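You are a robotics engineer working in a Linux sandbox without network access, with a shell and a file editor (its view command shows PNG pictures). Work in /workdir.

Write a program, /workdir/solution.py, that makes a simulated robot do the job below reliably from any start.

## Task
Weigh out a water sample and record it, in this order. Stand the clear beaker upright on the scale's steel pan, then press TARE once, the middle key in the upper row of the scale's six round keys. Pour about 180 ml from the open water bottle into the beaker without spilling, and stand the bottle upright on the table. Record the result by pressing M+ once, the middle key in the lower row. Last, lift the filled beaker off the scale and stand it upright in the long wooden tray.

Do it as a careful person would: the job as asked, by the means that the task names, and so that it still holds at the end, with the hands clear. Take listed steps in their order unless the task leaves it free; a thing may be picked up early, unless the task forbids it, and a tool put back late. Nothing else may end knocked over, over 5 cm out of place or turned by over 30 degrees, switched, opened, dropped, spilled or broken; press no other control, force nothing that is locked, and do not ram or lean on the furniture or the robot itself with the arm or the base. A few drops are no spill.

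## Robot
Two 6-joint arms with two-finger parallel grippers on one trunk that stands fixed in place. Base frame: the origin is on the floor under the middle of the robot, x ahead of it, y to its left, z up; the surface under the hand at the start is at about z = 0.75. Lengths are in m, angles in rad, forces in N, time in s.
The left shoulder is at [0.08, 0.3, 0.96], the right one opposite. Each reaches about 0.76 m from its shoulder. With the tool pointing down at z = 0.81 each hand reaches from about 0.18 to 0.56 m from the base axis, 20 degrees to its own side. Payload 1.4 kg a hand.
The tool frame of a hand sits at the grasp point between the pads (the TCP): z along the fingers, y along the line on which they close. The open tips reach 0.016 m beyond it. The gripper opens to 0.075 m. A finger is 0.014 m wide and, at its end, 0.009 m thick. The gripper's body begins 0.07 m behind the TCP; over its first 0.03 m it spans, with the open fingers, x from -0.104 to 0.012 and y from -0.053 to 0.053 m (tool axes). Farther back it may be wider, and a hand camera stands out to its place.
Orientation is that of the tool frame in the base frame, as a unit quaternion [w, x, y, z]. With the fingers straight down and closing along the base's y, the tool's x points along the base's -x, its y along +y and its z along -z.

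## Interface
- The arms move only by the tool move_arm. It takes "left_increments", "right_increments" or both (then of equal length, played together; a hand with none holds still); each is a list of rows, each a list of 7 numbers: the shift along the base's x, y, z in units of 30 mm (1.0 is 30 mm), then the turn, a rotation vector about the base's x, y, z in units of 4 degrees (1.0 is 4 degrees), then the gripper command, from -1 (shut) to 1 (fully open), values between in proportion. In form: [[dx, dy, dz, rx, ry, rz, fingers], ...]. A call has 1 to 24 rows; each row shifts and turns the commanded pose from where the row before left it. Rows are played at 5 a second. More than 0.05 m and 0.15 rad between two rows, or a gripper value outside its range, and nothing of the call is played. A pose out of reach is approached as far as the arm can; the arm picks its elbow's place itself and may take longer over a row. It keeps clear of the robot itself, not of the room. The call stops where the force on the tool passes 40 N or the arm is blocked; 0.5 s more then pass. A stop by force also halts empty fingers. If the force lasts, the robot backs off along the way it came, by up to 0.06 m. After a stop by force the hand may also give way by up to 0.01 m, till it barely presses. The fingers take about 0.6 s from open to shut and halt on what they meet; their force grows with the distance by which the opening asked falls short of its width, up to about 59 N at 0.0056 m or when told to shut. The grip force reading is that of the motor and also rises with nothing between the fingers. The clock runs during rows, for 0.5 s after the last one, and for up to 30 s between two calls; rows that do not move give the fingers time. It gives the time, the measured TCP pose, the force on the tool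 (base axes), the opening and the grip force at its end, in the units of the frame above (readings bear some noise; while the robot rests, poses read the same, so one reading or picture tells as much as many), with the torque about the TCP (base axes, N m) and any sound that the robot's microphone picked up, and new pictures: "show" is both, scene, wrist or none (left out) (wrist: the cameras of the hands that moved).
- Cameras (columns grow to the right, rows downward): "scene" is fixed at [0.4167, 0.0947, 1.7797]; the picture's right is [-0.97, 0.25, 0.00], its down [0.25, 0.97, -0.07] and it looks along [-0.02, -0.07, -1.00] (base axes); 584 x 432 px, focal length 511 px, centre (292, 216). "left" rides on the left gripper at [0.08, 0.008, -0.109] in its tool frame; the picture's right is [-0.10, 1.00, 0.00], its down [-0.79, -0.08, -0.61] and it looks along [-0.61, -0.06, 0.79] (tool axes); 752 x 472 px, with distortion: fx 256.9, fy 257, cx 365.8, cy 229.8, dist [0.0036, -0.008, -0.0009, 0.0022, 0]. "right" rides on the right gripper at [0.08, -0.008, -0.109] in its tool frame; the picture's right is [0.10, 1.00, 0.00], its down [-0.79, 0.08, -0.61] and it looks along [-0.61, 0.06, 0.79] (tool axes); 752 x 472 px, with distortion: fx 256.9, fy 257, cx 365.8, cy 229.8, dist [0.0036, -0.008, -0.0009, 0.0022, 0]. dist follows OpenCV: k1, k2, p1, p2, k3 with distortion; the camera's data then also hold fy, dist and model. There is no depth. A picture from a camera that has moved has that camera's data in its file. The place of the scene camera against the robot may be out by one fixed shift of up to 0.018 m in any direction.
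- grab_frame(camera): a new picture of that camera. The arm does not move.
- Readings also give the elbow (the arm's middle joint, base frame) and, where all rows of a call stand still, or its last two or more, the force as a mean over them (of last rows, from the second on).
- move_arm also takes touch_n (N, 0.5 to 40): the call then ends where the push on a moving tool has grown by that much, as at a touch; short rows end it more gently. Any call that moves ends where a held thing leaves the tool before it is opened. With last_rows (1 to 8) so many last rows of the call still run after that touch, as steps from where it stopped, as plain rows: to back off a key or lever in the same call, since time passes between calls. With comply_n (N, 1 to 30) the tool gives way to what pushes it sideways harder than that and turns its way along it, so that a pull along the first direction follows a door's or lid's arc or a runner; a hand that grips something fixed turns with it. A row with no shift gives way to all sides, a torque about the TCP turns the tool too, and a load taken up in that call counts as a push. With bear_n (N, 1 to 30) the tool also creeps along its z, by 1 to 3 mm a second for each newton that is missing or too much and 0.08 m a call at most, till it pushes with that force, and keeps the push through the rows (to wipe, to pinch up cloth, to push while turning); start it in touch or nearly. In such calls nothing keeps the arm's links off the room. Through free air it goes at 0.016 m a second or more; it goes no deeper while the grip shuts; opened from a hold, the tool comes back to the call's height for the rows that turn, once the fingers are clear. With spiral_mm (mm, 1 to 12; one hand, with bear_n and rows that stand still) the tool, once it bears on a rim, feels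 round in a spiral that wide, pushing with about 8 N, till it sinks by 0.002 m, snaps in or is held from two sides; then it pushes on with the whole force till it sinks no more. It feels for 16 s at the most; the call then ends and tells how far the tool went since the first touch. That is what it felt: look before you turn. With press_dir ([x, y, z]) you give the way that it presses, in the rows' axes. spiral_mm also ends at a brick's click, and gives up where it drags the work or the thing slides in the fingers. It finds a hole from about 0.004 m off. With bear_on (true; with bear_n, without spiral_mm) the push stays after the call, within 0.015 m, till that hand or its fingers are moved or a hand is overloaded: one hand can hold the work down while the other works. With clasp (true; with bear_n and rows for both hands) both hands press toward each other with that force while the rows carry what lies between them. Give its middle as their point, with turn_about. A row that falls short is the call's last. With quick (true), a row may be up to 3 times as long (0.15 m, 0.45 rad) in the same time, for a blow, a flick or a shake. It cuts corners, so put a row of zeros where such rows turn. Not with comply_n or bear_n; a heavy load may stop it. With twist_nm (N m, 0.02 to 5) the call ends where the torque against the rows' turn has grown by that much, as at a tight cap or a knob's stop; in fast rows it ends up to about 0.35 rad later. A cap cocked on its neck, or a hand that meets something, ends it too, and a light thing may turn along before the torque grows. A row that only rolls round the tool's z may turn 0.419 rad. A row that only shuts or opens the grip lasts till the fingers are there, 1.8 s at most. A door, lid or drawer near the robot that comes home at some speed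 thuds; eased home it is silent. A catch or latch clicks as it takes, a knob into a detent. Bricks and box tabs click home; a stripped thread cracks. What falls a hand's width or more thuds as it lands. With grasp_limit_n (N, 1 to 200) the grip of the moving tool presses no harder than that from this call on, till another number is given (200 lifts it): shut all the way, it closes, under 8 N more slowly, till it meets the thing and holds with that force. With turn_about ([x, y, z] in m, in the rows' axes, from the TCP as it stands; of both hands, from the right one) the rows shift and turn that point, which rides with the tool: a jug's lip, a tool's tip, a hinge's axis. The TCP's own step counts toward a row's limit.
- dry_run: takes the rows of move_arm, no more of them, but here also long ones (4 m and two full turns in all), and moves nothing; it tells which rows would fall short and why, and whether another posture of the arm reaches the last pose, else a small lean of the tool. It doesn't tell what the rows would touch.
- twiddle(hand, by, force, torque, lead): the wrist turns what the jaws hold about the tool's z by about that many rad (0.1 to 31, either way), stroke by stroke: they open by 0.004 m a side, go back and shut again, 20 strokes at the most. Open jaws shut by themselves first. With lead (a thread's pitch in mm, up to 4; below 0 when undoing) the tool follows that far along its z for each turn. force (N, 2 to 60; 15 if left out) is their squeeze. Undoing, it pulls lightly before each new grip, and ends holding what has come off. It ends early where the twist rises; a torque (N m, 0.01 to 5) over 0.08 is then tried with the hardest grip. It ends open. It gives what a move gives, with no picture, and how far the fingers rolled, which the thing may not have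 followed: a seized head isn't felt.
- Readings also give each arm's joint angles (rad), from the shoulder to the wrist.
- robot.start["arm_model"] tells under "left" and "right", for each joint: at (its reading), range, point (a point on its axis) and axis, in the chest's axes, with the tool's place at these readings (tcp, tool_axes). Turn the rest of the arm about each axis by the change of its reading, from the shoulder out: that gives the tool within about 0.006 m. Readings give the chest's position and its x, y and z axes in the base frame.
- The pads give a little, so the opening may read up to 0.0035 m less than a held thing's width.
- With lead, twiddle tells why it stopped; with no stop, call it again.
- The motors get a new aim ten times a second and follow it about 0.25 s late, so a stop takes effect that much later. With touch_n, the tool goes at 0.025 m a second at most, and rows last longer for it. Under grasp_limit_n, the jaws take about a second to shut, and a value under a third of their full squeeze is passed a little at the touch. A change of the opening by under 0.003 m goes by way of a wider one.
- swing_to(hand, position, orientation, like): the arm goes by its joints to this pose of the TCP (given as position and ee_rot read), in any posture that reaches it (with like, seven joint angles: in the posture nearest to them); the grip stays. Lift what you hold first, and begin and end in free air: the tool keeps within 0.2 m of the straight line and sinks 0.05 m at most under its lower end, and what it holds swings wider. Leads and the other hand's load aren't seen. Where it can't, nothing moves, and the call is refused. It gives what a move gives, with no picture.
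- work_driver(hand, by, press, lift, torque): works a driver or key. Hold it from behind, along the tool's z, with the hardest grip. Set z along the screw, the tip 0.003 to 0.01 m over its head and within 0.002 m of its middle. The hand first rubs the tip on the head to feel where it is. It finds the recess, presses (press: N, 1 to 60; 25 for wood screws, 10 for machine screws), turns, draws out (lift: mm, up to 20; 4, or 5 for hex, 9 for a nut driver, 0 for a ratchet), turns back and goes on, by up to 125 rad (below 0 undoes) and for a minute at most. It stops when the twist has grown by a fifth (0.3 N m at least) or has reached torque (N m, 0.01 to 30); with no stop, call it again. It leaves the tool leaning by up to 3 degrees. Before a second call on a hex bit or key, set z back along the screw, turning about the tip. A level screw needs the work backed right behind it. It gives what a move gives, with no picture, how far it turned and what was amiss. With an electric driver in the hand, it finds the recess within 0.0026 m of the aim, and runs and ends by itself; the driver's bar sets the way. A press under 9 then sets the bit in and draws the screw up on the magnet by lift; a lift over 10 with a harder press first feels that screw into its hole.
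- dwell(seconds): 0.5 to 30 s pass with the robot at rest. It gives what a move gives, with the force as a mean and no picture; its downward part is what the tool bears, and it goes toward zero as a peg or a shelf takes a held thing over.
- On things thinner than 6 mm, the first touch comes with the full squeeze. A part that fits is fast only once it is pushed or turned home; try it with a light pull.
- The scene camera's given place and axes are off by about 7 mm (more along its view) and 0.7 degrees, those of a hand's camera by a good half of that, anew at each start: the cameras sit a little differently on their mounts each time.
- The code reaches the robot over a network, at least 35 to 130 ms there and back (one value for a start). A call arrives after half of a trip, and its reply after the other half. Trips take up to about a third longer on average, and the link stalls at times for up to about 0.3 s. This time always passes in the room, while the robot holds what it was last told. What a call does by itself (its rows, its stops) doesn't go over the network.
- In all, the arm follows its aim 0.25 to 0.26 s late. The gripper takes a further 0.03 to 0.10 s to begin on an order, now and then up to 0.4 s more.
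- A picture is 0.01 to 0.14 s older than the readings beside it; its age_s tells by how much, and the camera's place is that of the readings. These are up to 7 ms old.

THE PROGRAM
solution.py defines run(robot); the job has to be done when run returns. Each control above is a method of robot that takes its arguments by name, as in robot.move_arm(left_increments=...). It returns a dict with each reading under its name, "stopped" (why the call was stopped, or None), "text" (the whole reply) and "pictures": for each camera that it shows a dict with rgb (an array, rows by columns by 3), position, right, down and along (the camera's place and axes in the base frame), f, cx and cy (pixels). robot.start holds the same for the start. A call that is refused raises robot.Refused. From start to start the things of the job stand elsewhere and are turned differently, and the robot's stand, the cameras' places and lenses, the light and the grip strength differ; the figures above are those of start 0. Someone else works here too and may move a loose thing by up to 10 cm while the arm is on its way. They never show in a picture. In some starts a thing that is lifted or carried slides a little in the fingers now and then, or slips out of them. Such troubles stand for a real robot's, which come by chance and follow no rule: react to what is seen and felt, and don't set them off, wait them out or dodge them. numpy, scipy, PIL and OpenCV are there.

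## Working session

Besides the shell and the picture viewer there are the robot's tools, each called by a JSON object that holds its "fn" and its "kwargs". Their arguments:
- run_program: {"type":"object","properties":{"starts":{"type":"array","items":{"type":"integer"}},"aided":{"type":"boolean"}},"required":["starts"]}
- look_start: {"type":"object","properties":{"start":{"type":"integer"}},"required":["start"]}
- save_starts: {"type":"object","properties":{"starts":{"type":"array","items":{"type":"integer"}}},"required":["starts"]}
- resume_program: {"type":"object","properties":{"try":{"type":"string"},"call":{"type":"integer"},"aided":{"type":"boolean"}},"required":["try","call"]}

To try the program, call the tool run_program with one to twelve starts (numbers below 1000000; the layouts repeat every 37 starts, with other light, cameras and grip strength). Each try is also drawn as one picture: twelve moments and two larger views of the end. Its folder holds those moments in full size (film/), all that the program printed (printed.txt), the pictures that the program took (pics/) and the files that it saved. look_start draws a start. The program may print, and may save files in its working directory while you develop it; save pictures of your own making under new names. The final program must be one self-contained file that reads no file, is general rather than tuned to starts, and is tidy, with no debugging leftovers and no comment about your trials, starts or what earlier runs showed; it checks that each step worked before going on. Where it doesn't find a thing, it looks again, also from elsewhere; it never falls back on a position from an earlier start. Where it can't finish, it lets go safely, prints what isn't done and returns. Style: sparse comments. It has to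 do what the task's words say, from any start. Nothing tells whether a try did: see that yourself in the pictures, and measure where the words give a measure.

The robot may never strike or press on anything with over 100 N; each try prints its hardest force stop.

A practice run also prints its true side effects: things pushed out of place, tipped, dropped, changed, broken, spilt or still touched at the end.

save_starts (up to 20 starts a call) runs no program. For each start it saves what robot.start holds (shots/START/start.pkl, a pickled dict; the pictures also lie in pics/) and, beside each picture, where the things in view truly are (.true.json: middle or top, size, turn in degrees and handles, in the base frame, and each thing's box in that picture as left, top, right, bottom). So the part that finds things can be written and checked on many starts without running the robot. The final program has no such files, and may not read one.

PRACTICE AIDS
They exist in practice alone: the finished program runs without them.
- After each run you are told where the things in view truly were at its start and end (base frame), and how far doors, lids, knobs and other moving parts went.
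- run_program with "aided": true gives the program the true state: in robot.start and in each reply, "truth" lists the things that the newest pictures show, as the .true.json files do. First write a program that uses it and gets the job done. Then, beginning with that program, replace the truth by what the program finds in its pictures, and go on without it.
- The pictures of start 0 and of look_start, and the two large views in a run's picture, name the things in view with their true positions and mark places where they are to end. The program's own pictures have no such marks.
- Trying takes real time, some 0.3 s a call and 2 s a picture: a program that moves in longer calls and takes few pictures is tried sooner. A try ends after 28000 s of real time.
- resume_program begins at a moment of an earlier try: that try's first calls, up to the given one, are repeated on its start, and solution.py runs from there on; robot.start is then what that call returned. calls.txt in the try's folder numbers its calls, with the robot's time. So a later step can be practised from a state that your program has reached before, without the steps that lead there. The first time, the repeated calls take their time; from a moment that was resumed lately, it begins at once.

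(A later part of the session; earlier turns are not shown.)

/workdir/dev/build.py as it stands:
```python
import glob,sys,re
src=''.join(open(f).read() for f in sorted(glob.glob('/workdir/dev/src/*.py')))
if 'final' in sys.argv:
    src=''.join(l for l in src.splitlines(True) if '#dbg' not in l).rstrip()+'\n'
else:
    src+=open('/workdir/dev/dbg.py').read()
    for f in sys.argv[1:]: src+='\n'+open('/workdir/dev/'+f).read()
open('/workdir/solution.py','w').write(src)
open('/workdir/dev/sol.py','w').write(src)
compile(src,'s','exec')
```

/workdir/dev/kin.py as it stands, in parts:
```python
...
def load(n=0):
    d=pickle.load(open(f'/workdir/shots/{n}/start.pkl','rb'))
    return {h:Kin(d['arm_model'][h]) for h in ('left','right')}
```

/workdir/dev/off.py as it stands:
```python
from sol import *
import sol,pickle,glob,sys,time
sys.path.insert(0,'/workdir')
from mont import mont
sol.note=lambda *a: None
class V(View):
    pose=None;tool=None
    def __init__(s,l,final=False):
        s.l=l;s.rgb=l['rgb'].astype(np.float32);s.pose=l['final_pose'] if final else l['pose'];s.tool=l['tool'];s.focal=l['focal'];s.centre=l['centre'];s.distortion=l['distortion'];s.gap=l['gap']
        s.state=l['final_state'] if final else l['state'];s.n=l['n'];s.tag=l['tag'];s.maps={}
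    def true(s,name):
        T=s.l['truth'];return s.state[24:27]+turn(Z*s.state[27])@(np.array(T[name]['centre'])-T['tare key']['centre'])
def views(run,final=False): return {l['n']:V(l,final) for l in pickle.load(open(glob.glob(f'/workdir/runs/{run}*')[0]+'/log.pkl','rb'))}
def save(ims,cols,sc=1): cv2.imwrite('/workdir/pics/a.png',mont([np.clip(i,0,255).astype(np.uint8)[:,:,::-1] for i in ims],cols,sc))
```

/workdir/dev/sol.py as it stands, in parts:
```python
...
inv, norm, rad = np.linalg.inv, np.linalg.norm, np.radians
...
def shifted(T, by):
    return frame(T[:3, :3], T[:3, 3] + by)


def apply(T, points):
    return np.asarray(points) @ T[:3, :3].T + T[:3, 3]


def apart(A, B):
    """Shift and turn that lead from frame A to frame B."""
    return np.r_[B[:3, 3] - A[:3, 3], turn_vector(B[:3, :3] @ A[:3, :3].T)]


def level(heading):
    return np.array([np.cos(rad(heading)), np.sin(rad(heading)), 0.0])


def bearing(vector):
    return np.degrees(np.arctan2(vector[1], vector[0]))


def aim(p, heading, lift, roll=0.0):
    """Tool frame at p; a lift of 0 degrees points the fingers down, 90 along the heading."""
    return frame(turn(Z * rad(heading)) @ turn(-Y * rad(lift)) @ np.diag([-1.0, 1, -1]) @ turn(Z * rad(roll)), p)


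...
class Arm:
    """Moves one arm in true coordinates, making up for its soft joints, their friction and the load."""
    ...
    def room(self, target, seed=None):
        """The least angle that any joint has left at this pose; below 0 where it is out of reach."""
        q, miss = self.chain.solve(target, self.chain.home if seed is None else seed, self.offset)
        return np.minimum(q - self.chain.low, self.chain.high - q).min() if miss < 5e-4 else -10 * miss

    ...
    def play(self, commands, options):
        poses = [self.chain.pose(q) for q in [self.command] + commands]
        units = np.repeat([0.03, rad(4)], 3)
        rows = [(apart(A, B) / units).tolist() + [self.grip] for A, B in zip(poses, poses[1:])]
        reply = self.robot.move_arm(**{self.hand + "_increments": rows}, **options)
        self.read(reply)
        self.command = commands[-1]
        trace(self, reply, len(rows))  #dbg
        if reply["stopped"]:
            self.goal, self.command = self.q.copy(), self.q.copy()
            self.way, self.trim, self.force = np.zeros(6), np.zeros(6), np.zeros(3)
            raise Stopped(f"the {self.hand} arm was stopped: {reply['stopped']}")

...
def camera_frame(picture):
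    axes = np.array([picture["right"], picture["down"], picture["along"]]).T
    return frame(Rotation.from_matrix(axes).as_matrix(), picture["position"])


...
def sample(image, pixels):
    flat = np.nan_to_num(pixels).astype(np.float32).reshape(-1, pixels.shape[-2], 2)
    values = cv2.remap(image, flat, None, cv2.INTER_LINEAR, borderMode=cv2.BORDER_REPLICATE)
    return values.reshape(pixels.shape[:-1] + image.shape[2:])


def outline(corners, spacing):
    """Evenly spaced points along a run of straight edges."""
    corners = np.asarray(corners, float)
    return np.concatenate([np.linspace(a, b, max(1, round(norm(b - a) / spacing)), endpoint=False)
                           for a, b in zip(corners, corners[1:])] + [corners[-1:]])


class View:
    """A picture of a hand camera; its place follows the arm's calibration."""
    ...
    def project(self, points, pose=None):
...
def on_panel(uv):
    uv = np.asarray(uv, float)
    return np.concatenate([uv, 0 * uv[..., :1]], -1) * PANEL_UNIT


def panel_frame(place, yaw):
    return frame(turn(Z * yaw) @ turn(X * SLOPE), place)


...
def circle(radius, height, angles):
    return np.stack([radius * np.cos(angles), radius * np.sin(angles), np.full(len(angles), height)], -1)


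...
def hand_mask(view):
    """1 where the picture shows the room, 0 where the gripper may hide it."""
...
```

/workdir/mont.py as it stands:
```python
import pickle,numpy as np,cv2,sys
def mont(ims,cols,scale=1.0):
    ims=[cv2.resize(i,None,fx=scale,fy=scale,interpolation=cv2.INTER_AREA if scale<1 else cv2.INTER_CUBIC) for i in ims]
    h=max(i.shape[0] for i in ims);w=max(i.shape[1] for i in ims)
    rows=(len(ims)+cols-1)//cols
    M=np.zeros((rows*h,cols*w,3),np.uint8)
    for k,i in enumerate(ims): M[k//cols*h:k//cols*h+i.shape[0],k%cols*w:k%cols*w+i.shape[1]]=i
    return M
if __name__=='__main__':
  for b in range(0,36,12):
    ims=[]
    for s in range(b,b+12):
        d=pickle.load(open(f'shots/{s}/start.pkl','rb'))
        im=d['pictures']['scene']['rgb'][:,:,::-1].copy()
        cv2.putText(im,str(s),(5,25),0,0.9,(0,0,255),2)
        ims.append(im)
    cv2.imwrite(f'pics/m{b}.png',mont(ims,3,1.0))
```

View /workdir/pics/a.png

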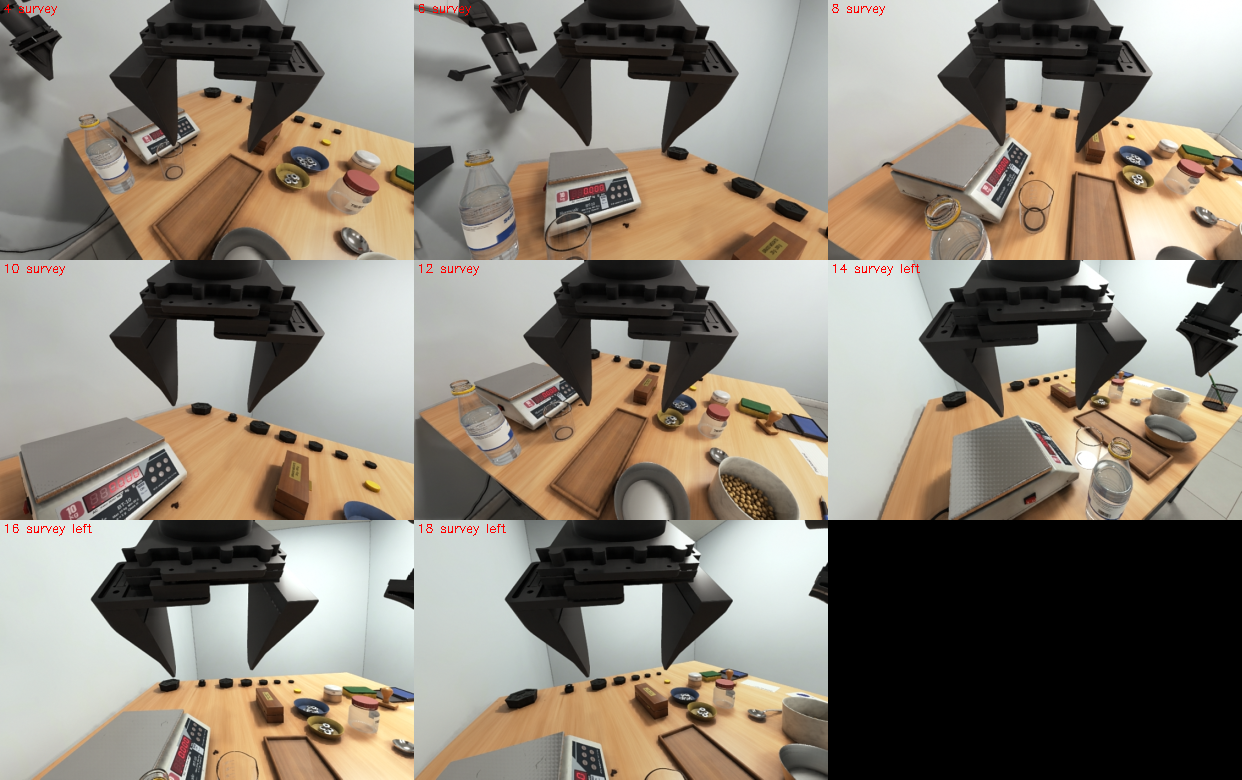

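```bash
cd /workdir/dev; cat t27.py | head -30; cat > t40.py <<'EOF'
from off import *
import itertools
class F: start=pickle.load(open('../shots/0/start.pkl','rb'))
L,R=Arm(F,'left'),Arm(F,'right')
tares=[np.array([x,y,.821]) for x in(.6,.65,.7) for y in(.047,.097)]
corners=on_panel([(-155,-44),(29,-44),(29,26),(-155,26)])
def score(arm,off,h,l):
    v=View(arm,F.start['pictures'][arm.hand]);m=hand_mask(v);worst=9;area=0
    for t in (tares[0],tares[1],tares[4],tares[5]):
        T=aim(t+off,h,l)
        px=v.project(apply(panel_frame(t,0),corners),T@arm.mount)
        if not ((px>25).all() and (px<[727,447]).all()): return None
        e=outline(np.r_[px,px[:1]],5)
        if sample(m,e[None]).min()<.5: return None
        area=cv2.contourArea(px.astype(np.float32))
        worst=min(worst,arm.room(T))
        if worst<.12: return None
    return area,worst,px.mean(0)
if __name__=='__main__':
  for dx in(-.32,-.26,-.2,-.14):
    for dy in(-.17,-.11,-.05):
        res=[]
        for h in range(-45,46,15):
            for l in range(10,51,5):
                s=score(L,np.array([dx,dy,.195]),h,l)
                if s: res.append((h,l,int(s[0]),round(s[1],2)))
        print(dx,dy,[r for r in res if r[1]==min(q[1] for q in res if q[0]==r[0])])
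EOF
python t40.py
```

```text
from sol import *
import pickle,time
class Rb: pass
rb=Rb();rb.start=pickle.load(open(f'../shots/0/start.pkl','rb'))
L,R=Arm(rb,'left'),Arm(rb,'right')
def row(a,p,lifts,dh=0): 
    h=bearing(np.array(p)-a.shoulder)+dh
    return np.array([a.room(aim(p,h,l)) for l in lifts])
lifts=[40,50,55,60,65,70,75,80,85,90]
print(lifts)
for name,p in [('Bfar',(.747,-.061,.822)),('Bfar up',(.747,-.061,.96)),('Bfar+.05',(.79,-.04,.822)),('Bnear',(.515,-.085,.822)),('Bnear pre',(.455,-.11,.84)),('Bnear up',(.515,-.085,.96)),('tray',(.458,-.2,.83)),('tray up',(.458,-.2,.96)),('tray back',(.39,-.21,.87)),
   ('pan far',(.588,.187,.93)),('pan far up',(.588,.187,.96)),('pan far c',(.62,.21,.93)),('pan near',(.538,.177,.93)),('pan mid',(.588,.177,.93))]:
    print(f'{name:10s}',row(R,p,lifts))
for name,p in [('Wnear',(.355,.072,.868)),('Wnear pre',(.305,.113,.885)),('W11',(.404,.116,.868)),('Wfar',(.495,-.092,.868)),('park',(.40,.37,.868)),('park pre',(.335,.355,.885)),('park',(.50,.42,.868)),('park up',(.40,.37,1.01)),('far up',(.495,-.092,1.01))]:
    print(f'{name:10s}',row(L,p,lifts))
t=time.time()
n=np.array([0,np.sin(SLOPE),-np.cos(SLOPE)]);tip=np.array([.006,0,.016])
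for key in [(.6,.047,.821),(.65,.047,.821),(.65,.097,.821),(.7,.047,.821),(.7,.097,.821),(.695,.082,.809)]:
    for roll in (-60,-30,0,30,60):
        best=[]
        for h in range(35,91,5):
            for l in range(40,86,5):
                T=aim(key,h,l,roll);T=shifted(T,-T[:3,:3]@tip)
                loc=T[:3,:3].T@n;cam=apply(T,[.08,-.008,-.109])[2]-.014
                if loc[0]<.1 or cam<.775: continue
                r=R.room(T)
                if r>.15: best.append((round(np.degrees(np.arccos(loc[2]))),h,l,round(r,2),loc.round(2),round(cam,3)))
        print(key,roll,min(best,key=lambda b:b[0]) if best else None)
print(time.time()-t)
-0.32 -0.17 [(-15, 40, 5036, np.float64(0.4)), (0, 45, 3849, np.float64(0.21))]
-0.32 -0.11 [(-45, 25, 6676, np.float64(0.29)), (-30, 25, 4372, np.float64(0.25)), (-15, 30, 3338, np.float64(0.33)), (0, 40, 3014, np.float64(0.36))]
-0.32 -0.05 [(-45, 20, 3765, np.float64(0.26)), (-30, 20, 2853, np.float64(0.25)), (-15, 35, 2527, np.float64(0.58)), (0, 25, 2265, np.float64(0.24)), (15, 30, 2383, np.float64(0.17))]
-0.26 -0.17 []
-0.26 -0.11 [(-15, 35, 5595, np.float64(0.34)), (0, 40, 4873, np.float64(0.33))]
-0.26 -0.05 [(-45, 25, 5366, np.float64(0.28)), (-30, 25, 4178, np.float64(0.27)), (-15, 30, 3744, np.float64(0.41)), (0, 30, 3509, np.float64(0.27)), (15, 35, 3799, np.float64(0.19))]
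-0.2 -0.17 []
-0.2 -0.11 []
-0.2 -0.05 []
-0.14 -0.17 []
-0.14 -0.11 []
-0.14 -0.05 []
```

```bash
cd /workdir/dev; cat > t41.py <<'EOF'
from t40 import *
for off in [(-.2,-.12),(-.2,-.2),(-.13,-.24),(-.05,-.22),(.0,-.2),(-.25,-.3)]:
    res=[]
    for h in range(0,91,15):
        for l in range(10,61,5):
            s=score(R,np.array([*off,.195]),h,l)
            if s: res.append((h,l,int(s[0]),float(round(s[1],2))))
    print(off,[r for r in res if r[1]==min(q[1] for q in res if q[0]==r[0])])
print('park: lifts 70 75 80 85')
for t in (tares[0],tares[1],tares[2],tares[5]):
    p=t+[-.212,.329,0];p[2]=.84
    for sw in(-30,-15,0,15,30):
        h=bearing(p-L.shoulder)+sw
        print(p.round(2),sw,round(h),*[np.array([min(L.room(aim(p+d,h,l)) for d in ds) for l in(70,75,80,85)]) for ds in([0*Z],[.15*Z],[-.06*level(h)+.01*Z])])
print('bottle')
for s in (26,11,13,18,0):
    import json
    T={t['name']:t for g in glob.glob(f'../shots/{s}/pics/*.true.json') for t in json.load(open(g))['things']}
    p=np.array(T['water bottle']['centre']);p[2]=.84
    for sw in(-15,0,15,30,45):
        h=bearing(p-L.shoulder)+sw
        print(p.round(2),sw,round(h),*[np.array([min(L.room(aim(p+d,h,l)) for d in ds) for l in(65,70,75,80)]) for ds in([0*Z],[.15*Z],[-.06*level(h)+.01*Z])])
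EOF
python t41.py
```

```text
(-0.2, -0.12) [(0, 35, 7159, 0.36), (15, 30, 5717, 0.19), (30, 30, 5435, 0.27), (45, 30, 5591, 0.23), (60, 35, 6767, 0.42), (75, 40, 9223, 0.4)]
(-0.2, -0.2) [(0, 25, 6767, 0.23), (15, 35, 5903, 0.65), (30, 30, 4563, 0.49), (45, 25, 4043, 0.25), (60, 35, 4525, 0.45), (75, 35, 5115, 0.23)]
(-0.13, -0.24) [(15, 35, 9966, 0.43), (30, 35, 6867, 0.39), (45, 35, 5351, 0.22), (60, 40, 5023, 0.23), (75, 55, 6619, 0.23)]
(-0.05, -0.22) []
(0.0, -0.2) []
(-0.25, -0.3) [(0, 15, 4944, 0.2), (15, 35, 3928, 0.71), (30, 40, 3156, 0.76), (45, 35, 2646, 0.57), (60, 35, 2639, 0.41), (75, 40, 3111, 0.22)]
park: lifts 70 75 80 85
[0.39 0.38 0.84] -30 -17 [ 0.23  0.19 -0.03 -0.18] [0.53 0.45 0.36 0.28] [ 0.13  0.08  0.05 -0.11]
[0.39 0.38 0.84] -15 -2 [ 0.12 -0.01 -0.15 -0.3 ] [0.44 0.35 0.27 0.19] [-0.13 -0.23 -0.3  -0.39]
[0.39 0.38 0.84] 0 13 [ 0.08 -0.05 -0.2  -0.35] [0.41 0.32 0.24 0.16] [-0.26 -0.39 -0.51 -0.6 ]
[0.39 0.38 0.84] 15 28 [ 0.12 -0.01 -0.15 -0.3 ] [0.44 0.35 0.27 0.19] [-0.13 -0.23 -0.3  -0.95]
[0.39 0.38 0.84] 30 43 [ 0.23  0.19 -0.03 -0.18] [0.53 0.45 0.36 0.28] [ 0.13  0.08  0.05 -0.11]
[0.39 0.43 0.84] -30 -9 [ 0.28  0.24 -0.01 -0.16] [0.57 0.49 0.4  0.32] [ 0.17  0.12  0.09 -0.11]
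[0.39 0.43 0.84] -15 6 [ 0.18  0.04 -0.13 -0.28] [0.48 0.39 0.31 0.23] [-0.04 -0.13 -0.2  -1.14]
[0.39 0.43 0.84] 0 21 [ 0.14 -0.02 -0.17 -0.32] [0.45 0.36 0.28 0.2 ] [-0.17 -0.29 -0.39 -0.64]
[0.39 0.43 0.84] 15 36 [ 0.18  0.04 -0.13 -0.28] [0.48 0.39 0.31 0.23] [-0.04 -0.13 -0.4  -1.14]
[0.39 0.43 0.84] 30 51 [ 0.28  0.24 -0.01 -0.16] [0.57 0.49 0.4  0.32] [ 0.17  0.12  0.09 -0.11]
[0.44 0.38 0.84] -30 -19 [ 0.41  0.34  0.09 -0.1 ] [0.67 0.59 0.51 0.43] [ 0.28  0.23  0.13 -0.09]
[0.44 0.38 0.84] -15 -4 [ 0.31  0.15 -0.06 -0.21] [0.57 0.49 0.41 0.34] [ 0.1   0.06 -0.11 -0.26]
[0.44 0.38 0.84] 0 11 [ 0.28  0.09 -0.1  -0.25] [0.54 0.46 0.38 0.3 ] [ 0.04 -0.02 -0.92 -0.32]
[0.44 0.38 0.84] 15 26 [ 0.31  0.15 -0.06 -0.21] [0.57 0.49 0.41 0.34] [ 0.1   0.06 -0.11 -0.26]
[0.44 0.38 0.84] 30 41 [ 0.41  0.34  0.09 -0.1 ] [0.67 0.59 0.51 0.43] [ 0.28  0.23  0.13 -0.09]
[0.49 0.43 0.84] -30 -14 [0.66 0.47 0.25 0.03] [0.85 0.8  0.72 0.65] [ 0.5   0.45  0.24 -0.02]
[0.49 0.43 0.84] -15 1 [ 0.52  0.32  0.11 -0.07] [0.78 0.7  0.62 0.56] [ 0.34  0.24  0.   -0.16]
[0.49 0.43 0.84] 0 16 [ 0.47  0.27  0.07 -0.1 ] [0.75 0.66 0.59 0.52] [ 0.28  0.16 -0.05 -0.21]
[0.49 0.43 0.84] 15 31 [ 0.52  0.32  0.11 -0.07] [0.78 0.7  0.62 0.56] [ 0.34  0.24  0.   -0.16]
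[0.49 0.43 0.84] 30 46 [0.66 0.47 0.25 0.03] [0.85 0.8  0.72 0.65] [ 0.5   0.45  0.24 -0.02]
bottle
[0.36 0.07 0.84] -15 -53 [ 0.31  0.26  0.11 -0.09] [0.63 0.54 0.45 0.37] [ 0.12  0.06  0.01 -0.13]
[0.36 0.07 0.84] 0 -38 [ 0.28  0.23  0.05 -0.13] [0.6  0.51 0.42 0.34] [ 0.05 -0.01 -0.11 -0.62]
[0.36 0.07 0.84] 15 -23 [ 0.31  0.26  0.11 -0.09] [0.63 0.54 0.45 0.37] [ 0.12  0.06  0.01 -0.13]
[0.36 0.07 0.84] 30 -8 [0.41 0.36 0.32 0.05] [0.72 0.63 0.55 0.46] [0.29 0.24 0.19 0.12]
[0.36 0.07 0.84] 45 7 [0.58 0.52 0.45 0.39] [0.59 0.52 0.45 0.39] [0.47 0.38 0.3  0.21]
[0.4  0.12 0.84] -15 -43 [ 0.38  0.33  0.17 -0.05] [0.68 0.59 0.5  0.42] [ 0.18  0.12  0.08 -0.1 ]
[0.4  0.12 0.84] 0 -28 [ 0.35  0.3   0.1  -0.09] [0.65 0.56 0.47 0.39] [ 0.12  0.06 -0.01 -0.16]
[0.4  0.12 0.84] 15 -13 [ 0.38  0.33  0.17 -0.05] [0.68 0.59 0.5  0.42] [ 0.18  0.12  0.08 -0.1 ]
[0.4  0.12 0.84] 30 2 [0.48 0.43 0.35 0.1 ] [0.77 0.68 0.6  0.52] [0.35 0.29 0.25 0.14]
[0.4  0.12 0.84] 45 17 [0.6  0.53 0.46 0.41] [0.6  0.53 0.46 0.41] [0.49 0.4  0.32 0.24]
[ 0.38 -0.08  0.84] -15 -66 [0.82 0.64 0.45 0.26] [1.07 0.98 0.9  0.82] [0.6  0.55 0.36 0.15]
[ 0.38 -0.08  0.84] 0 -51 [0.77 0.59 0.41 0.22] [1.04 0.95 0.86 0.79] [0.55 0.49 0.29 0.08]
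[ 0.38 -0.08  0.84] 15 -36 [0.82 0.64 0.45 0.26] [1.07 0.98 0.9  0.82] [0.6  0.55 0.36 0.15]
[ 0.38 -0.08  0.84] 30 -21 [0.92 0.78 0.59 0.38] [0.92 0.88 0.84 0.81] [0.75 0.7  0.57 0.34]
[ 0.38 -0.08  0.84] 45 -6 [0.66 0.6  0.54 0.5 ] [0.66 0.6  0.54 0.5 ] [0.56 0.49 0.43 0.37]
[ 0.5  -0.09  0.84] -15 -57 [1.03 0.86 0.69 0.52] [1.18 1.21 1.17 0.99] [0.93 0.75 0.57 0.39]
[ 0.5  -0.09  0.84] 0 -42 [0.99 0.82 0.65 0.48] [1.22 1.31 1.14 0.96] [0.87 0.7  0.52 0.34]
[ 0.5  -0.09  0.84] 15 -27 [1.03 0.86 0.69 0.52] [1.18 1.21 1.17 0.99] [0.93 0.75 0.57 0.39]
[ 0.5  -0.09  0.84] 30 -12 [0.94 0.91 0.81 0.63] [0.94 0.91 0.88 0.85] [0.87 0.83 0.75 0.55]
[ 0.5  -0.09  0.84] 45 3 [0.69 0.63 0.59 0.55] [0.69 0.63 0.59 0.55] [0.61 0.55 0.49 0.44]
[0.4  0.01 0.84] -15 -55 [0.6  0.51 0.31 0.1 ] [0.86 0.76 0.68 0.61] [ 0.38  0.32  0.23 -0.01]
[0.4  0.01 0.84] 0 -40 [0.57 0.46 0.26 0.05] [0.82 0.73 0.65 0.57] [ 0.32  0.27  0.15 -0.06]
[0.4  0.01 0.84] 15 -25 [0.6  0.51 0.31 0.1 ] [0.86 0.76 0.68 0.61] [ 0.38  0.32  0.23 -0.01]
[0.4  0.01 0.84] 30 -10 [0.7  0.64 0.46 0.24] [0.89 0.85 0.78 0.7 ] [0.53 0.48 0.44 0.23]
[0.4  0.01 0.84] 45 5 [0.63 0.57 0.51 0.46] [0.63 0.57 0.51 0.46] [0.53 0.45 0.38 0.31]
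```

```bash
cd /workdir; cat > dev/t42.py <<'EOF'
from off import *
import json
ims=[]
for s in (1,3,4,9,13,15,24,31):
    st=pickle.load(open(f'../shots/{s}/start.pkl','rb'))
    T={t['name']:t for g in glob.glob(f'../shots/{s}/pics/*.true.json') for t in json.load(open(g))['things']}
    class F: start=st
    a=Arm(F,'left');v=View(a,st['pictures']['left'])
    im=v.rgb.copy();c=np.array(T['bench scale']['centre']);c[2]=.75
    for off,col in (((-.15,.225,0),(255,0,0)),((.04,.225,0),(0,0,255))):
        px=v.project(c+off+circle(.03,0,np.linspace(0,6.3,20)))
        cv2.polylines(im,[px.astype(np.int32)],True,col,1)
    ims.append(im[::-1,::-1].copy())
save(ims,4,.5)
EOF
cd dev; python t42.py
```

```text
(no output)
```

View /workdir/pics/a.png

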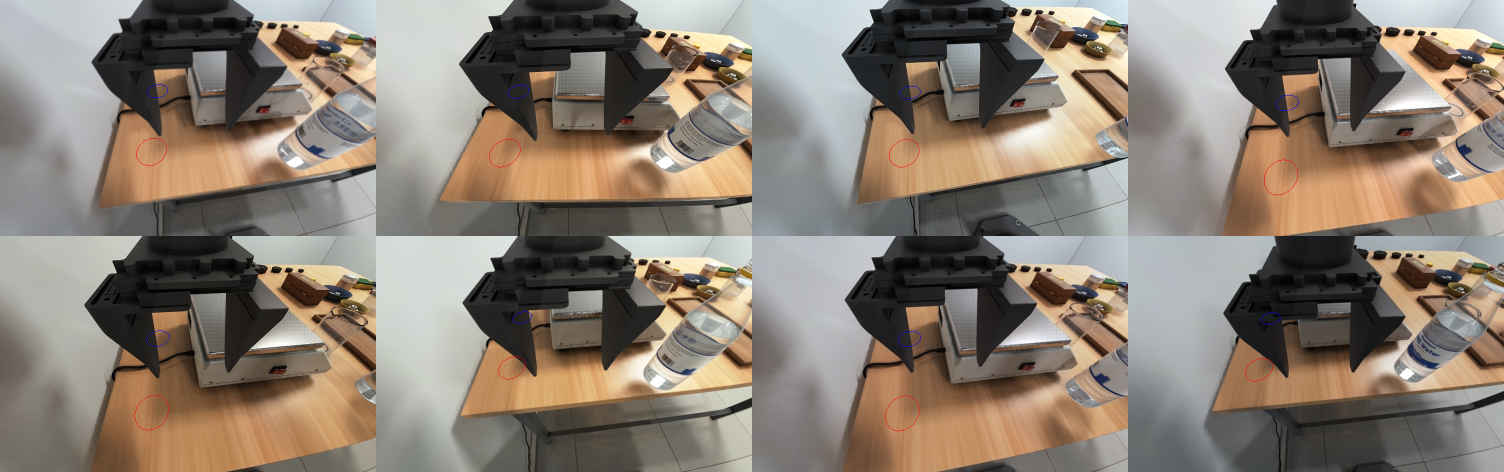

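```bash
cd /workdir; cat > dev/t43.py <<'EOF'
from off import *
import json
ims=[]
for s in range(37):
    st=pickle.load(open(f'../shots/{s}/start.pkl','rb'))
    T={t['name']:t for g in glob.glob(f'../shots/{s}/pics/*.true.json') for t in json.load(open(g))['things']}
    p=st['pictures']['scene'];C=camera_frame(p);c=np.array(T['bench scale']['centre']);c[2]=.75
    u,v=np.meshgrid(np.arange(.36,.08,-.002),np.arange(.25,-.25,-.002))
    P=c+np.dstack([v,u,0*u]);l=apply(inv(C),P);px=l[...,:2]/l[...,2:]*p['f']+[p['cx'],p['cy']]
    im=cv2.remap(p['rgb'],px.astype(np.float32),None,cv2.INTER_LINEAR)
    cv2.circle(im,(int((.36-.225)/.002),int((.25-.04)/.002)),15,(0,0,255),1)
    cv2.putText(im,str(s),(2,12),0,.45,(255,0,0),1)
    if (im.sum(-1)==0).mean()<.6: ims.append(im)
save(ims,11,1)
EOF
cd dev; python t43.py
```

```text
(no output)
```

View /workdir/pics/a.png

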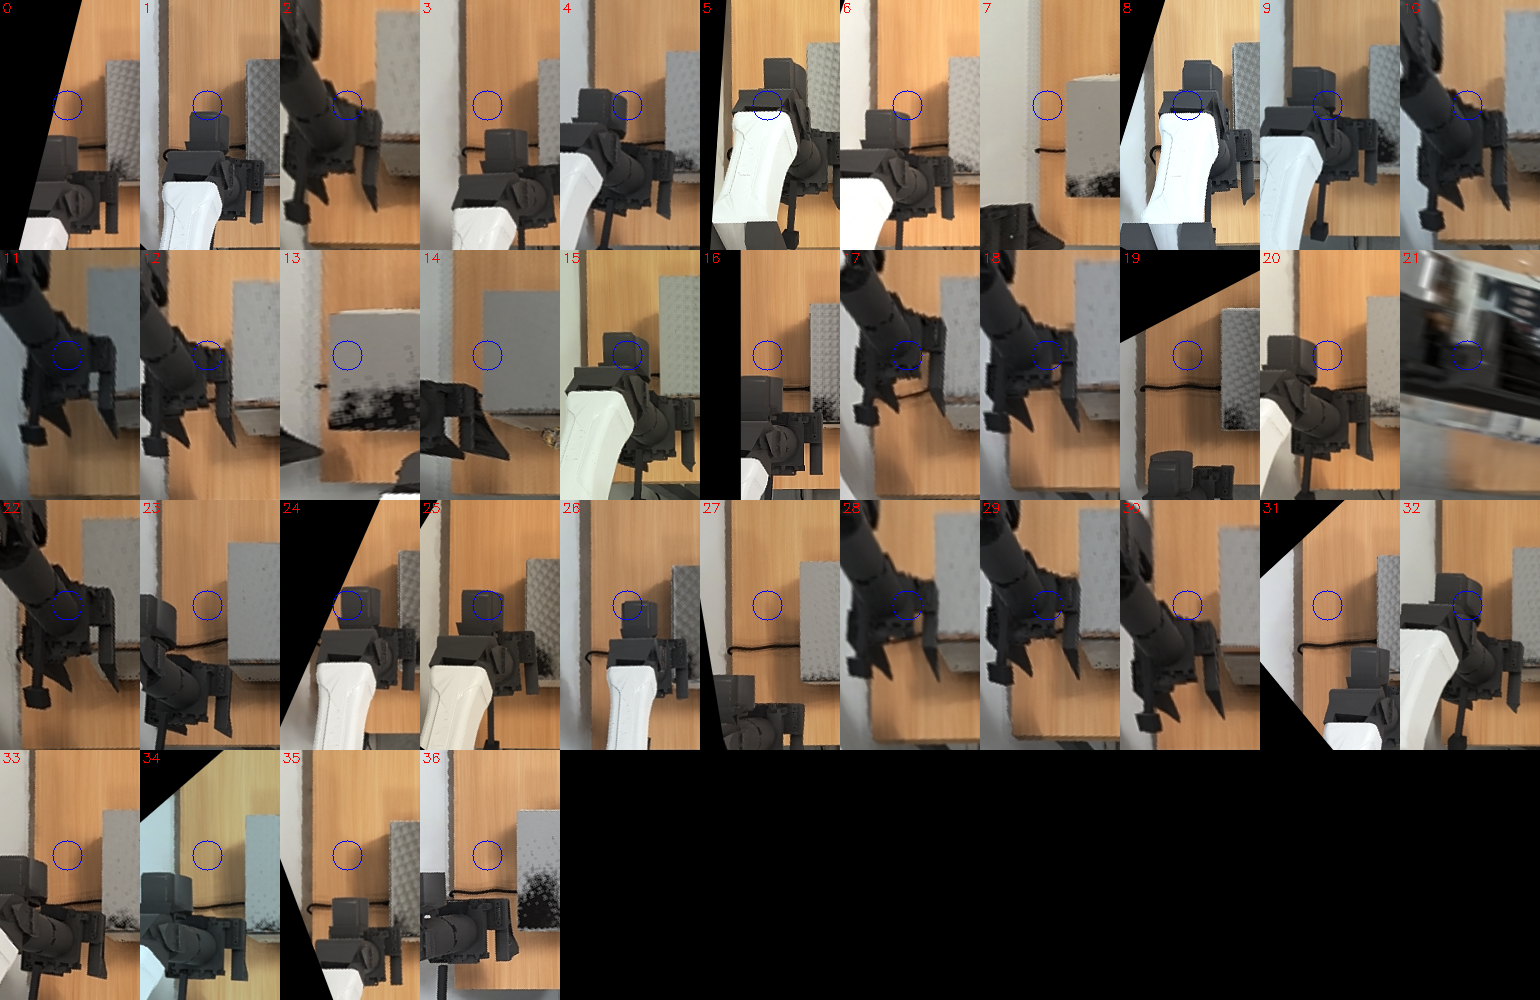

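```bash
cd /workdir/dev; cat > e5.py <<'EOF'
def run(robot):
    out=open('out.txt','w')
    def test(arm,Ts):
        P=[arm.pose]+Ts
        rows=[(apart(A,B)/np.repeat([.03,rad(4)],3)).tolist()+[1] for A,B in zip(P,P[1:])]
        r=robot.dry_run(**{arm.hand+'_increments':rows})
        return r['text'].replace('\n',' | ')
    L,R=Arm(robot,'left'),Arm(robot,'right')
    for p in [(.355,.072),(.36,-.069),(.404,.116),(.32,0.0)]:
        for h in(-45,-30,-15,0,15):
            for l in(70,75):
              for back,z in((0,.84),(.05,.855)):
                q=np.array([*p,z])-back*level(h);T=aim(q,h,l)
                print('L',p,h,l,back,round(L.room(T),2),test(L,[aim((.42,.2,1.0),h,50),aim(q+.12*Z,h,l-10),T]),file=out)
    for p in [(.458,-.2,.83),(.39,-.21,.86),(.42,-.1,.825),(.37,-.13,.835)]:
        for l in (55,65,70):
            T=aim(p,bearing(p-R.shoulder),l)
            print('R',p,l,round(R.room(T),2),test(R,[aim((.45,-.25,1.0),10,50),shifted(T,.1*Z),T]),file=out)
    for p,h,l in [((.34,-.063,1.016),-15,35),((.28,-.123,1.016),-15,40),((.34,-.003,1.016),15,35),((.25,.1,1.01),-15,40),((.2,.1,1.01),-15,40),((.2,-.05,1.01),-15,40)]:
        T=aim(p,h,l);print('V',p,h,l,round(L.room(T),2),test(L,[aim((.4,.2,1.02),0,30),T]),file=out)
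    out.close()
EOF
python build.py e5.py
```

```text
(no output)
```

{"fn": "run_program", "kwargs": {"starts": [0]}}

```text
start 0: the program ran to its end; ended at 7 s after 98 calls; force stops 0; side effects: none; picture: runs/008_start0/film.png
truly, at the start (base frame, m): lab beaker middle [0.518, -0.06, 0.797], turned 116.0 degrees; weighing surface top [0.588, 0.177, 0.857], turned 0.0 degrees; tare key middle [0.65, 0.047, 0.821], slid to -0.0 (shut 0.0, open 0.001); water bottle middle [0.397, 0.014, 0.856], turned 96.0 degrees; work table top [0.807, -0.2, 0.75], turned 0.0 degrees; memory plus key middle [0.645, 0.032, 0.809], slid to -0.0 (shut 0.0, open 0.001); weight tray top [0.54, -0.21, 0.756], turned 0.0 degrees; steel weighing bowl middle [0.45, -0.35, 0.774], turned 0.0 degrees; scale power switch middle [0.47, 0.141, 0.805], turned to 12.0 degrees (shut -12.0, open 12.0); wooden weight tray middle [0.54, -0.21, 0.758], turned 0.0 degrees; steel scale pan middle [0.588, 0.177, 0.851], turned 0.0 degrees; bench scale middle [0.588, 0.151, 0.802], turned 0.0 degrees; ballast tub middle [0.528, -0.512, 0.793], turned 28.0 degrees; nut middle [0.703, -0.337, 0.758], turned 13.0 degrees; nut middle [0.713, -0.351, 0.758], turned 31.0 degrees; soup spoon middle [0.625, -0.55, 0.759], turned 79.0 degrees
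truly, at the end (base frame, m): lab beaker middle [0.518, -0.06, 0.797], turned 116.0 degrees; weighing surface top [0.588, 0.177, 0.857], turned 0.0 degrees; tare key middle [0.65, 0.047, 0.821], slid to -0.0 (shut 0.0, open 0.001); water bottle middle [0.397, 0.014, 0.856], turned 96.0 degrees; work table top [0.807, -0.2, 0.75], turned 0.0 degrees; memory plus key middle [0.645, 0.032, 0.809], slid to -0.0 (shut 0.0, open 0.001); weight tray top [0.54, -0.21, 0.756], turned 0.0 degrees; steel weighing bowl middle [0.45, -0.35, 0.774], turned 0.0 degrees; scale power switch middle [0.47, 0.141, 0.805], turned to 12.0 degrees (shut -12.0, open 12.0); wooden weight tray middle [0.54, -0.21, 0.758], turned 0.0 degrees; steel scale pan middle [0.588, 0.177, 0.851], turned 0.0 degrees; bench scale middle [0.588, 0.151, 0.802], turned 0.0 degrees; ballast tub middle [0.528, -0.512, 0.793], turned 28.0 degrees; nut middle [0.703, -0.337, 0.758], turned 13.0 degrees; nut middle [0.713, -0.351, 0.758], turned 31.0 degrees; soup spoon middle [0.625, -0.55, 0.759], turned 79.0 degrees
truly, parts that move: tare key slides from 0 (shut) to 1 (open) mm: -0 at the start, -0 to -0 on the way, -0 at the end; memory plus key slides from 0 (shut) to 1 (open) mm: -0 at the start, -0 to -0 on the way, -0 at the end; scale power switch turns from -12 (shut) to 12 (open) degrees: 12 at the start, 12 to 12 on the way, 12 at the end
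```

```bash
cd /workdir/runs/008_start0; head -2 out.txt | cut -c1-500; sed -E 's/\| (clock|left_|right_|chest).*//' out.txt | cut -c1-150 | awk 'NR>2' | grep -v ' 70 ' | head -70; tail -18 out.txt | cut -c1-150
```

```text
L (0.355, 0.072) -45 70 0 0.24 every row is in reach
L (0.355, 0.072) -45 70 0.05 0.05 every row is in reach
L (0.355, 0.072) -45 75 0 0.06 every row is in reach
L (0.355, 0.072) -45 75 0.05 0.0 every row is in reach
L (0.355, 0.072) -30 75 0 0.06 every row is in reach
L (0.355, 0.072) -30 75 0.05 0.0 every row is in reach
L (0.355, 0.072) -15 75 0 0.2 every row is in reach
L (0.355, 0.072) -15 75 0.05 0.12 left hand would fall short: row 3 (row 3: the arm would meet the robot's body; short by 0.058 m and 0.087 rad; no cl
L (0.355, 0.072) 0 75 0 0.4 every row is in reach
L (0.355, 0.072) 0 75 0.05 0.33 left hand would fall short: row 3 (row 3: the arm would meet the robot's body; short by 0.06 m and 0.087 rad; no clear
L (0.355, 0.072) 15 75 0 0.33 every row is in reach
L (0.355, 0.072) 15 75 0.05 0.24 left hand would fall short: row 3 (row 3: the arm would meet the robot's body; short by 0.06 m and 0.087 rad; no clea
L (0.36, -0.069) -45 75 0 0.36 every row is in reach
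L (0.36, -0.069) -45 75 0.05 0.3 every row is in reach
L (0.36, -0.069) -30 75 0 0.44 every row is in reach
L (0.36, -0.069) -30 75 0.05 0.42 every row is in reach
L (0.36, -0.069) -15 75 0 0.63 every row is in reach
L (0.36, -0.069) -15 75 0.05 0.6 left hand would fall short: row 3 (row 3: the arm would meet the robot's body; short by 0.044 m and 0.052 rad; no cle
L (0.36, -0.069) 0 75 0 0.43 every row is in reach
L (0.36, -0.069) 0 75 0.05 0.34 left hand would fall short: row 3 (row 3: the arm would meet the robot's body; short by 0.058 m and 0.087 rad; no clea
L (0.36, -0.069) 15 75 0 0.25 every row is in reach
L (0.36, -0.069) 15 75 0.05 0.23 left hand would fall short: row 3 (row 3: the arm would meet the robot's body; short by 0.053 m and 0.07 rad; no clea
L (0.404, 0.116) -45 75 0 0.18 every row is in reach
L (0.404, 0.116) -45 75 0.05 0.13 every row is in reach
L (0.404, 0.116) -30 75 0 0.11 every row is in reach
L (0.404, 0.116) -30 75 0.05 0.06 every row is in reach
L (0.404, 0.116) -15 75 0 0.15 every row is in reach
L (0.404, 0.116) -15 75 0.05 0.1 every row is in reach
L (0.404, 0.116) 0 75 0 0.32 every row is in reach
L (0.404, 0.116) 0 75 0.05 0.25 every row is in reach
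L (0.404, 0.116) 15 75 0 0.5 every row is in reach
L (0.404, 0.116) 15 75 0.05 0.37 every row is in reach
L (0.32, 0.0) -45 75 0 0.13 every row is in reach
L (0.32, 0.0) -45 75 0.05 0.09 every row is in reach
L (0.32, 0.0) -30 75 0 0.22 every row is in reach
L (0.32, 0.0) -30 75 0.05 0.17 left hand would fall short: row 3 (row 3: the arm would meet the robot's body; short by 0.058 m and 0.087 rad; no clear
L (0.32, 0.0) -15 75 0 0.44 every row is in reach
L (0.32, 0.0) -15 75 0.05 0.35 left hand would fall short: row 3 (row 3: the arm would meet the robot's body; short by 0.058 m and 0.087 rad; no clear
L (0.32, 0.0) 0 75 0 0.4 left hand would fall short: row 3 (row 3: the arm would meet the robot's body; short by 0.055 m and 0.07 rad; another posture
L (0.32, 0.0) 0 75 0.05 0.29 left hand would fall short: row 3 (row 3: the arm would meet the robot's body; short by 0.058 m and 0.087 rad; no clear p
L (0.32, 0.0) 15 75 0 0.24 every row is in reach
L (0.32, 0.0) 15 75 0.05 0.22 left hand would fall short: row 3 (row 3: the arm would meet the robot's body; short by 0.059 m and 0.087 rad; no clear 
R (0.458, -0.2, 0.83) 55 0.57 every row is in reach
R (0.458, -0.2, 0.83) 65 0.43 every row is in reach
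R (0.39, -0.21, 0.86) 55 0.33 every row is in reach
R (0.39, -0.21, 0.86) 65 0.18 every row is in reach
R (0.42, -0.1, 0.825) 55 0.57 every row is in reach
R (0.42, -0.1, 0.825) 65 0.44 every row is in reach
R (0.37, -0.13, 0.835) 55 0.34 every row is in reach
R (0.37, -0.13, 0.835) 65 0.2 every row is in reach
V (0.34, -0.063, 1.016) -15 35 0.51 every row is in reach
V (0.28, -0.123, 1.016) -15 40 0.46 every row is in reach
V (0.34, -0.003, 1.016) 15 35 0.25 every row is in reach
V (0.25, 0.1, 1.01) -15 40 0.68 every row is in reach
V (0.2, 0.1, 1.01) -15 40 0.54 every row is in reach
V (0.2, -0.05, 1.01) -15 40 0.51 every row is in reach
R (0.458, -0.2, 0.83) 55 0.57 every row is in reach
R (0.458, -0.2, 0.83) 65 0.43 every row is in reach
R (0.458, -0.2, 0.83) 70 0.33 every row is in reach
R (0.39, -0.21, 0.86) 55 0.33 every row is in reach
R (0.39, -0.21, 0.86) 65 0.18 every row is in reach
R (0.39, -0.21, 0.86) 70 0.11 every row is in reach
R (0.42, -0.1, 0.825) 55 0.57 every row is in reach
R (0.42, -0.1, 0.825) 65 0.44 every row is in reach
R (0.42, -0.1, 0.825) 70 0.31 every row is in reach
R (0.37, -0.13, 0.835) 55 0.34 every row is in reach
R (0.37, -0.13, 0.835) 65 0.2 every row is in reach
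R (0.37, -0.13, 0.835) 70 0.15 every row is in reach
V (0.34, -0.063, 1.016) -15 35 0.51 every row is in reach
V (0.28, -0.123, 1.016) -15 40 0.46 every row is in reach
V (0.34, -0.003, 1.016) 15 35 0.25 every row is in reach
V (0.25, 0.1, 1.01) -15 40 0.68 every row is in reach
V (0.2, 0.1, 1.01) -15 40 0.54 every row is in reach
V (0.2, -0.05, 1.01) -15 40 0.51 every row is in reach
```

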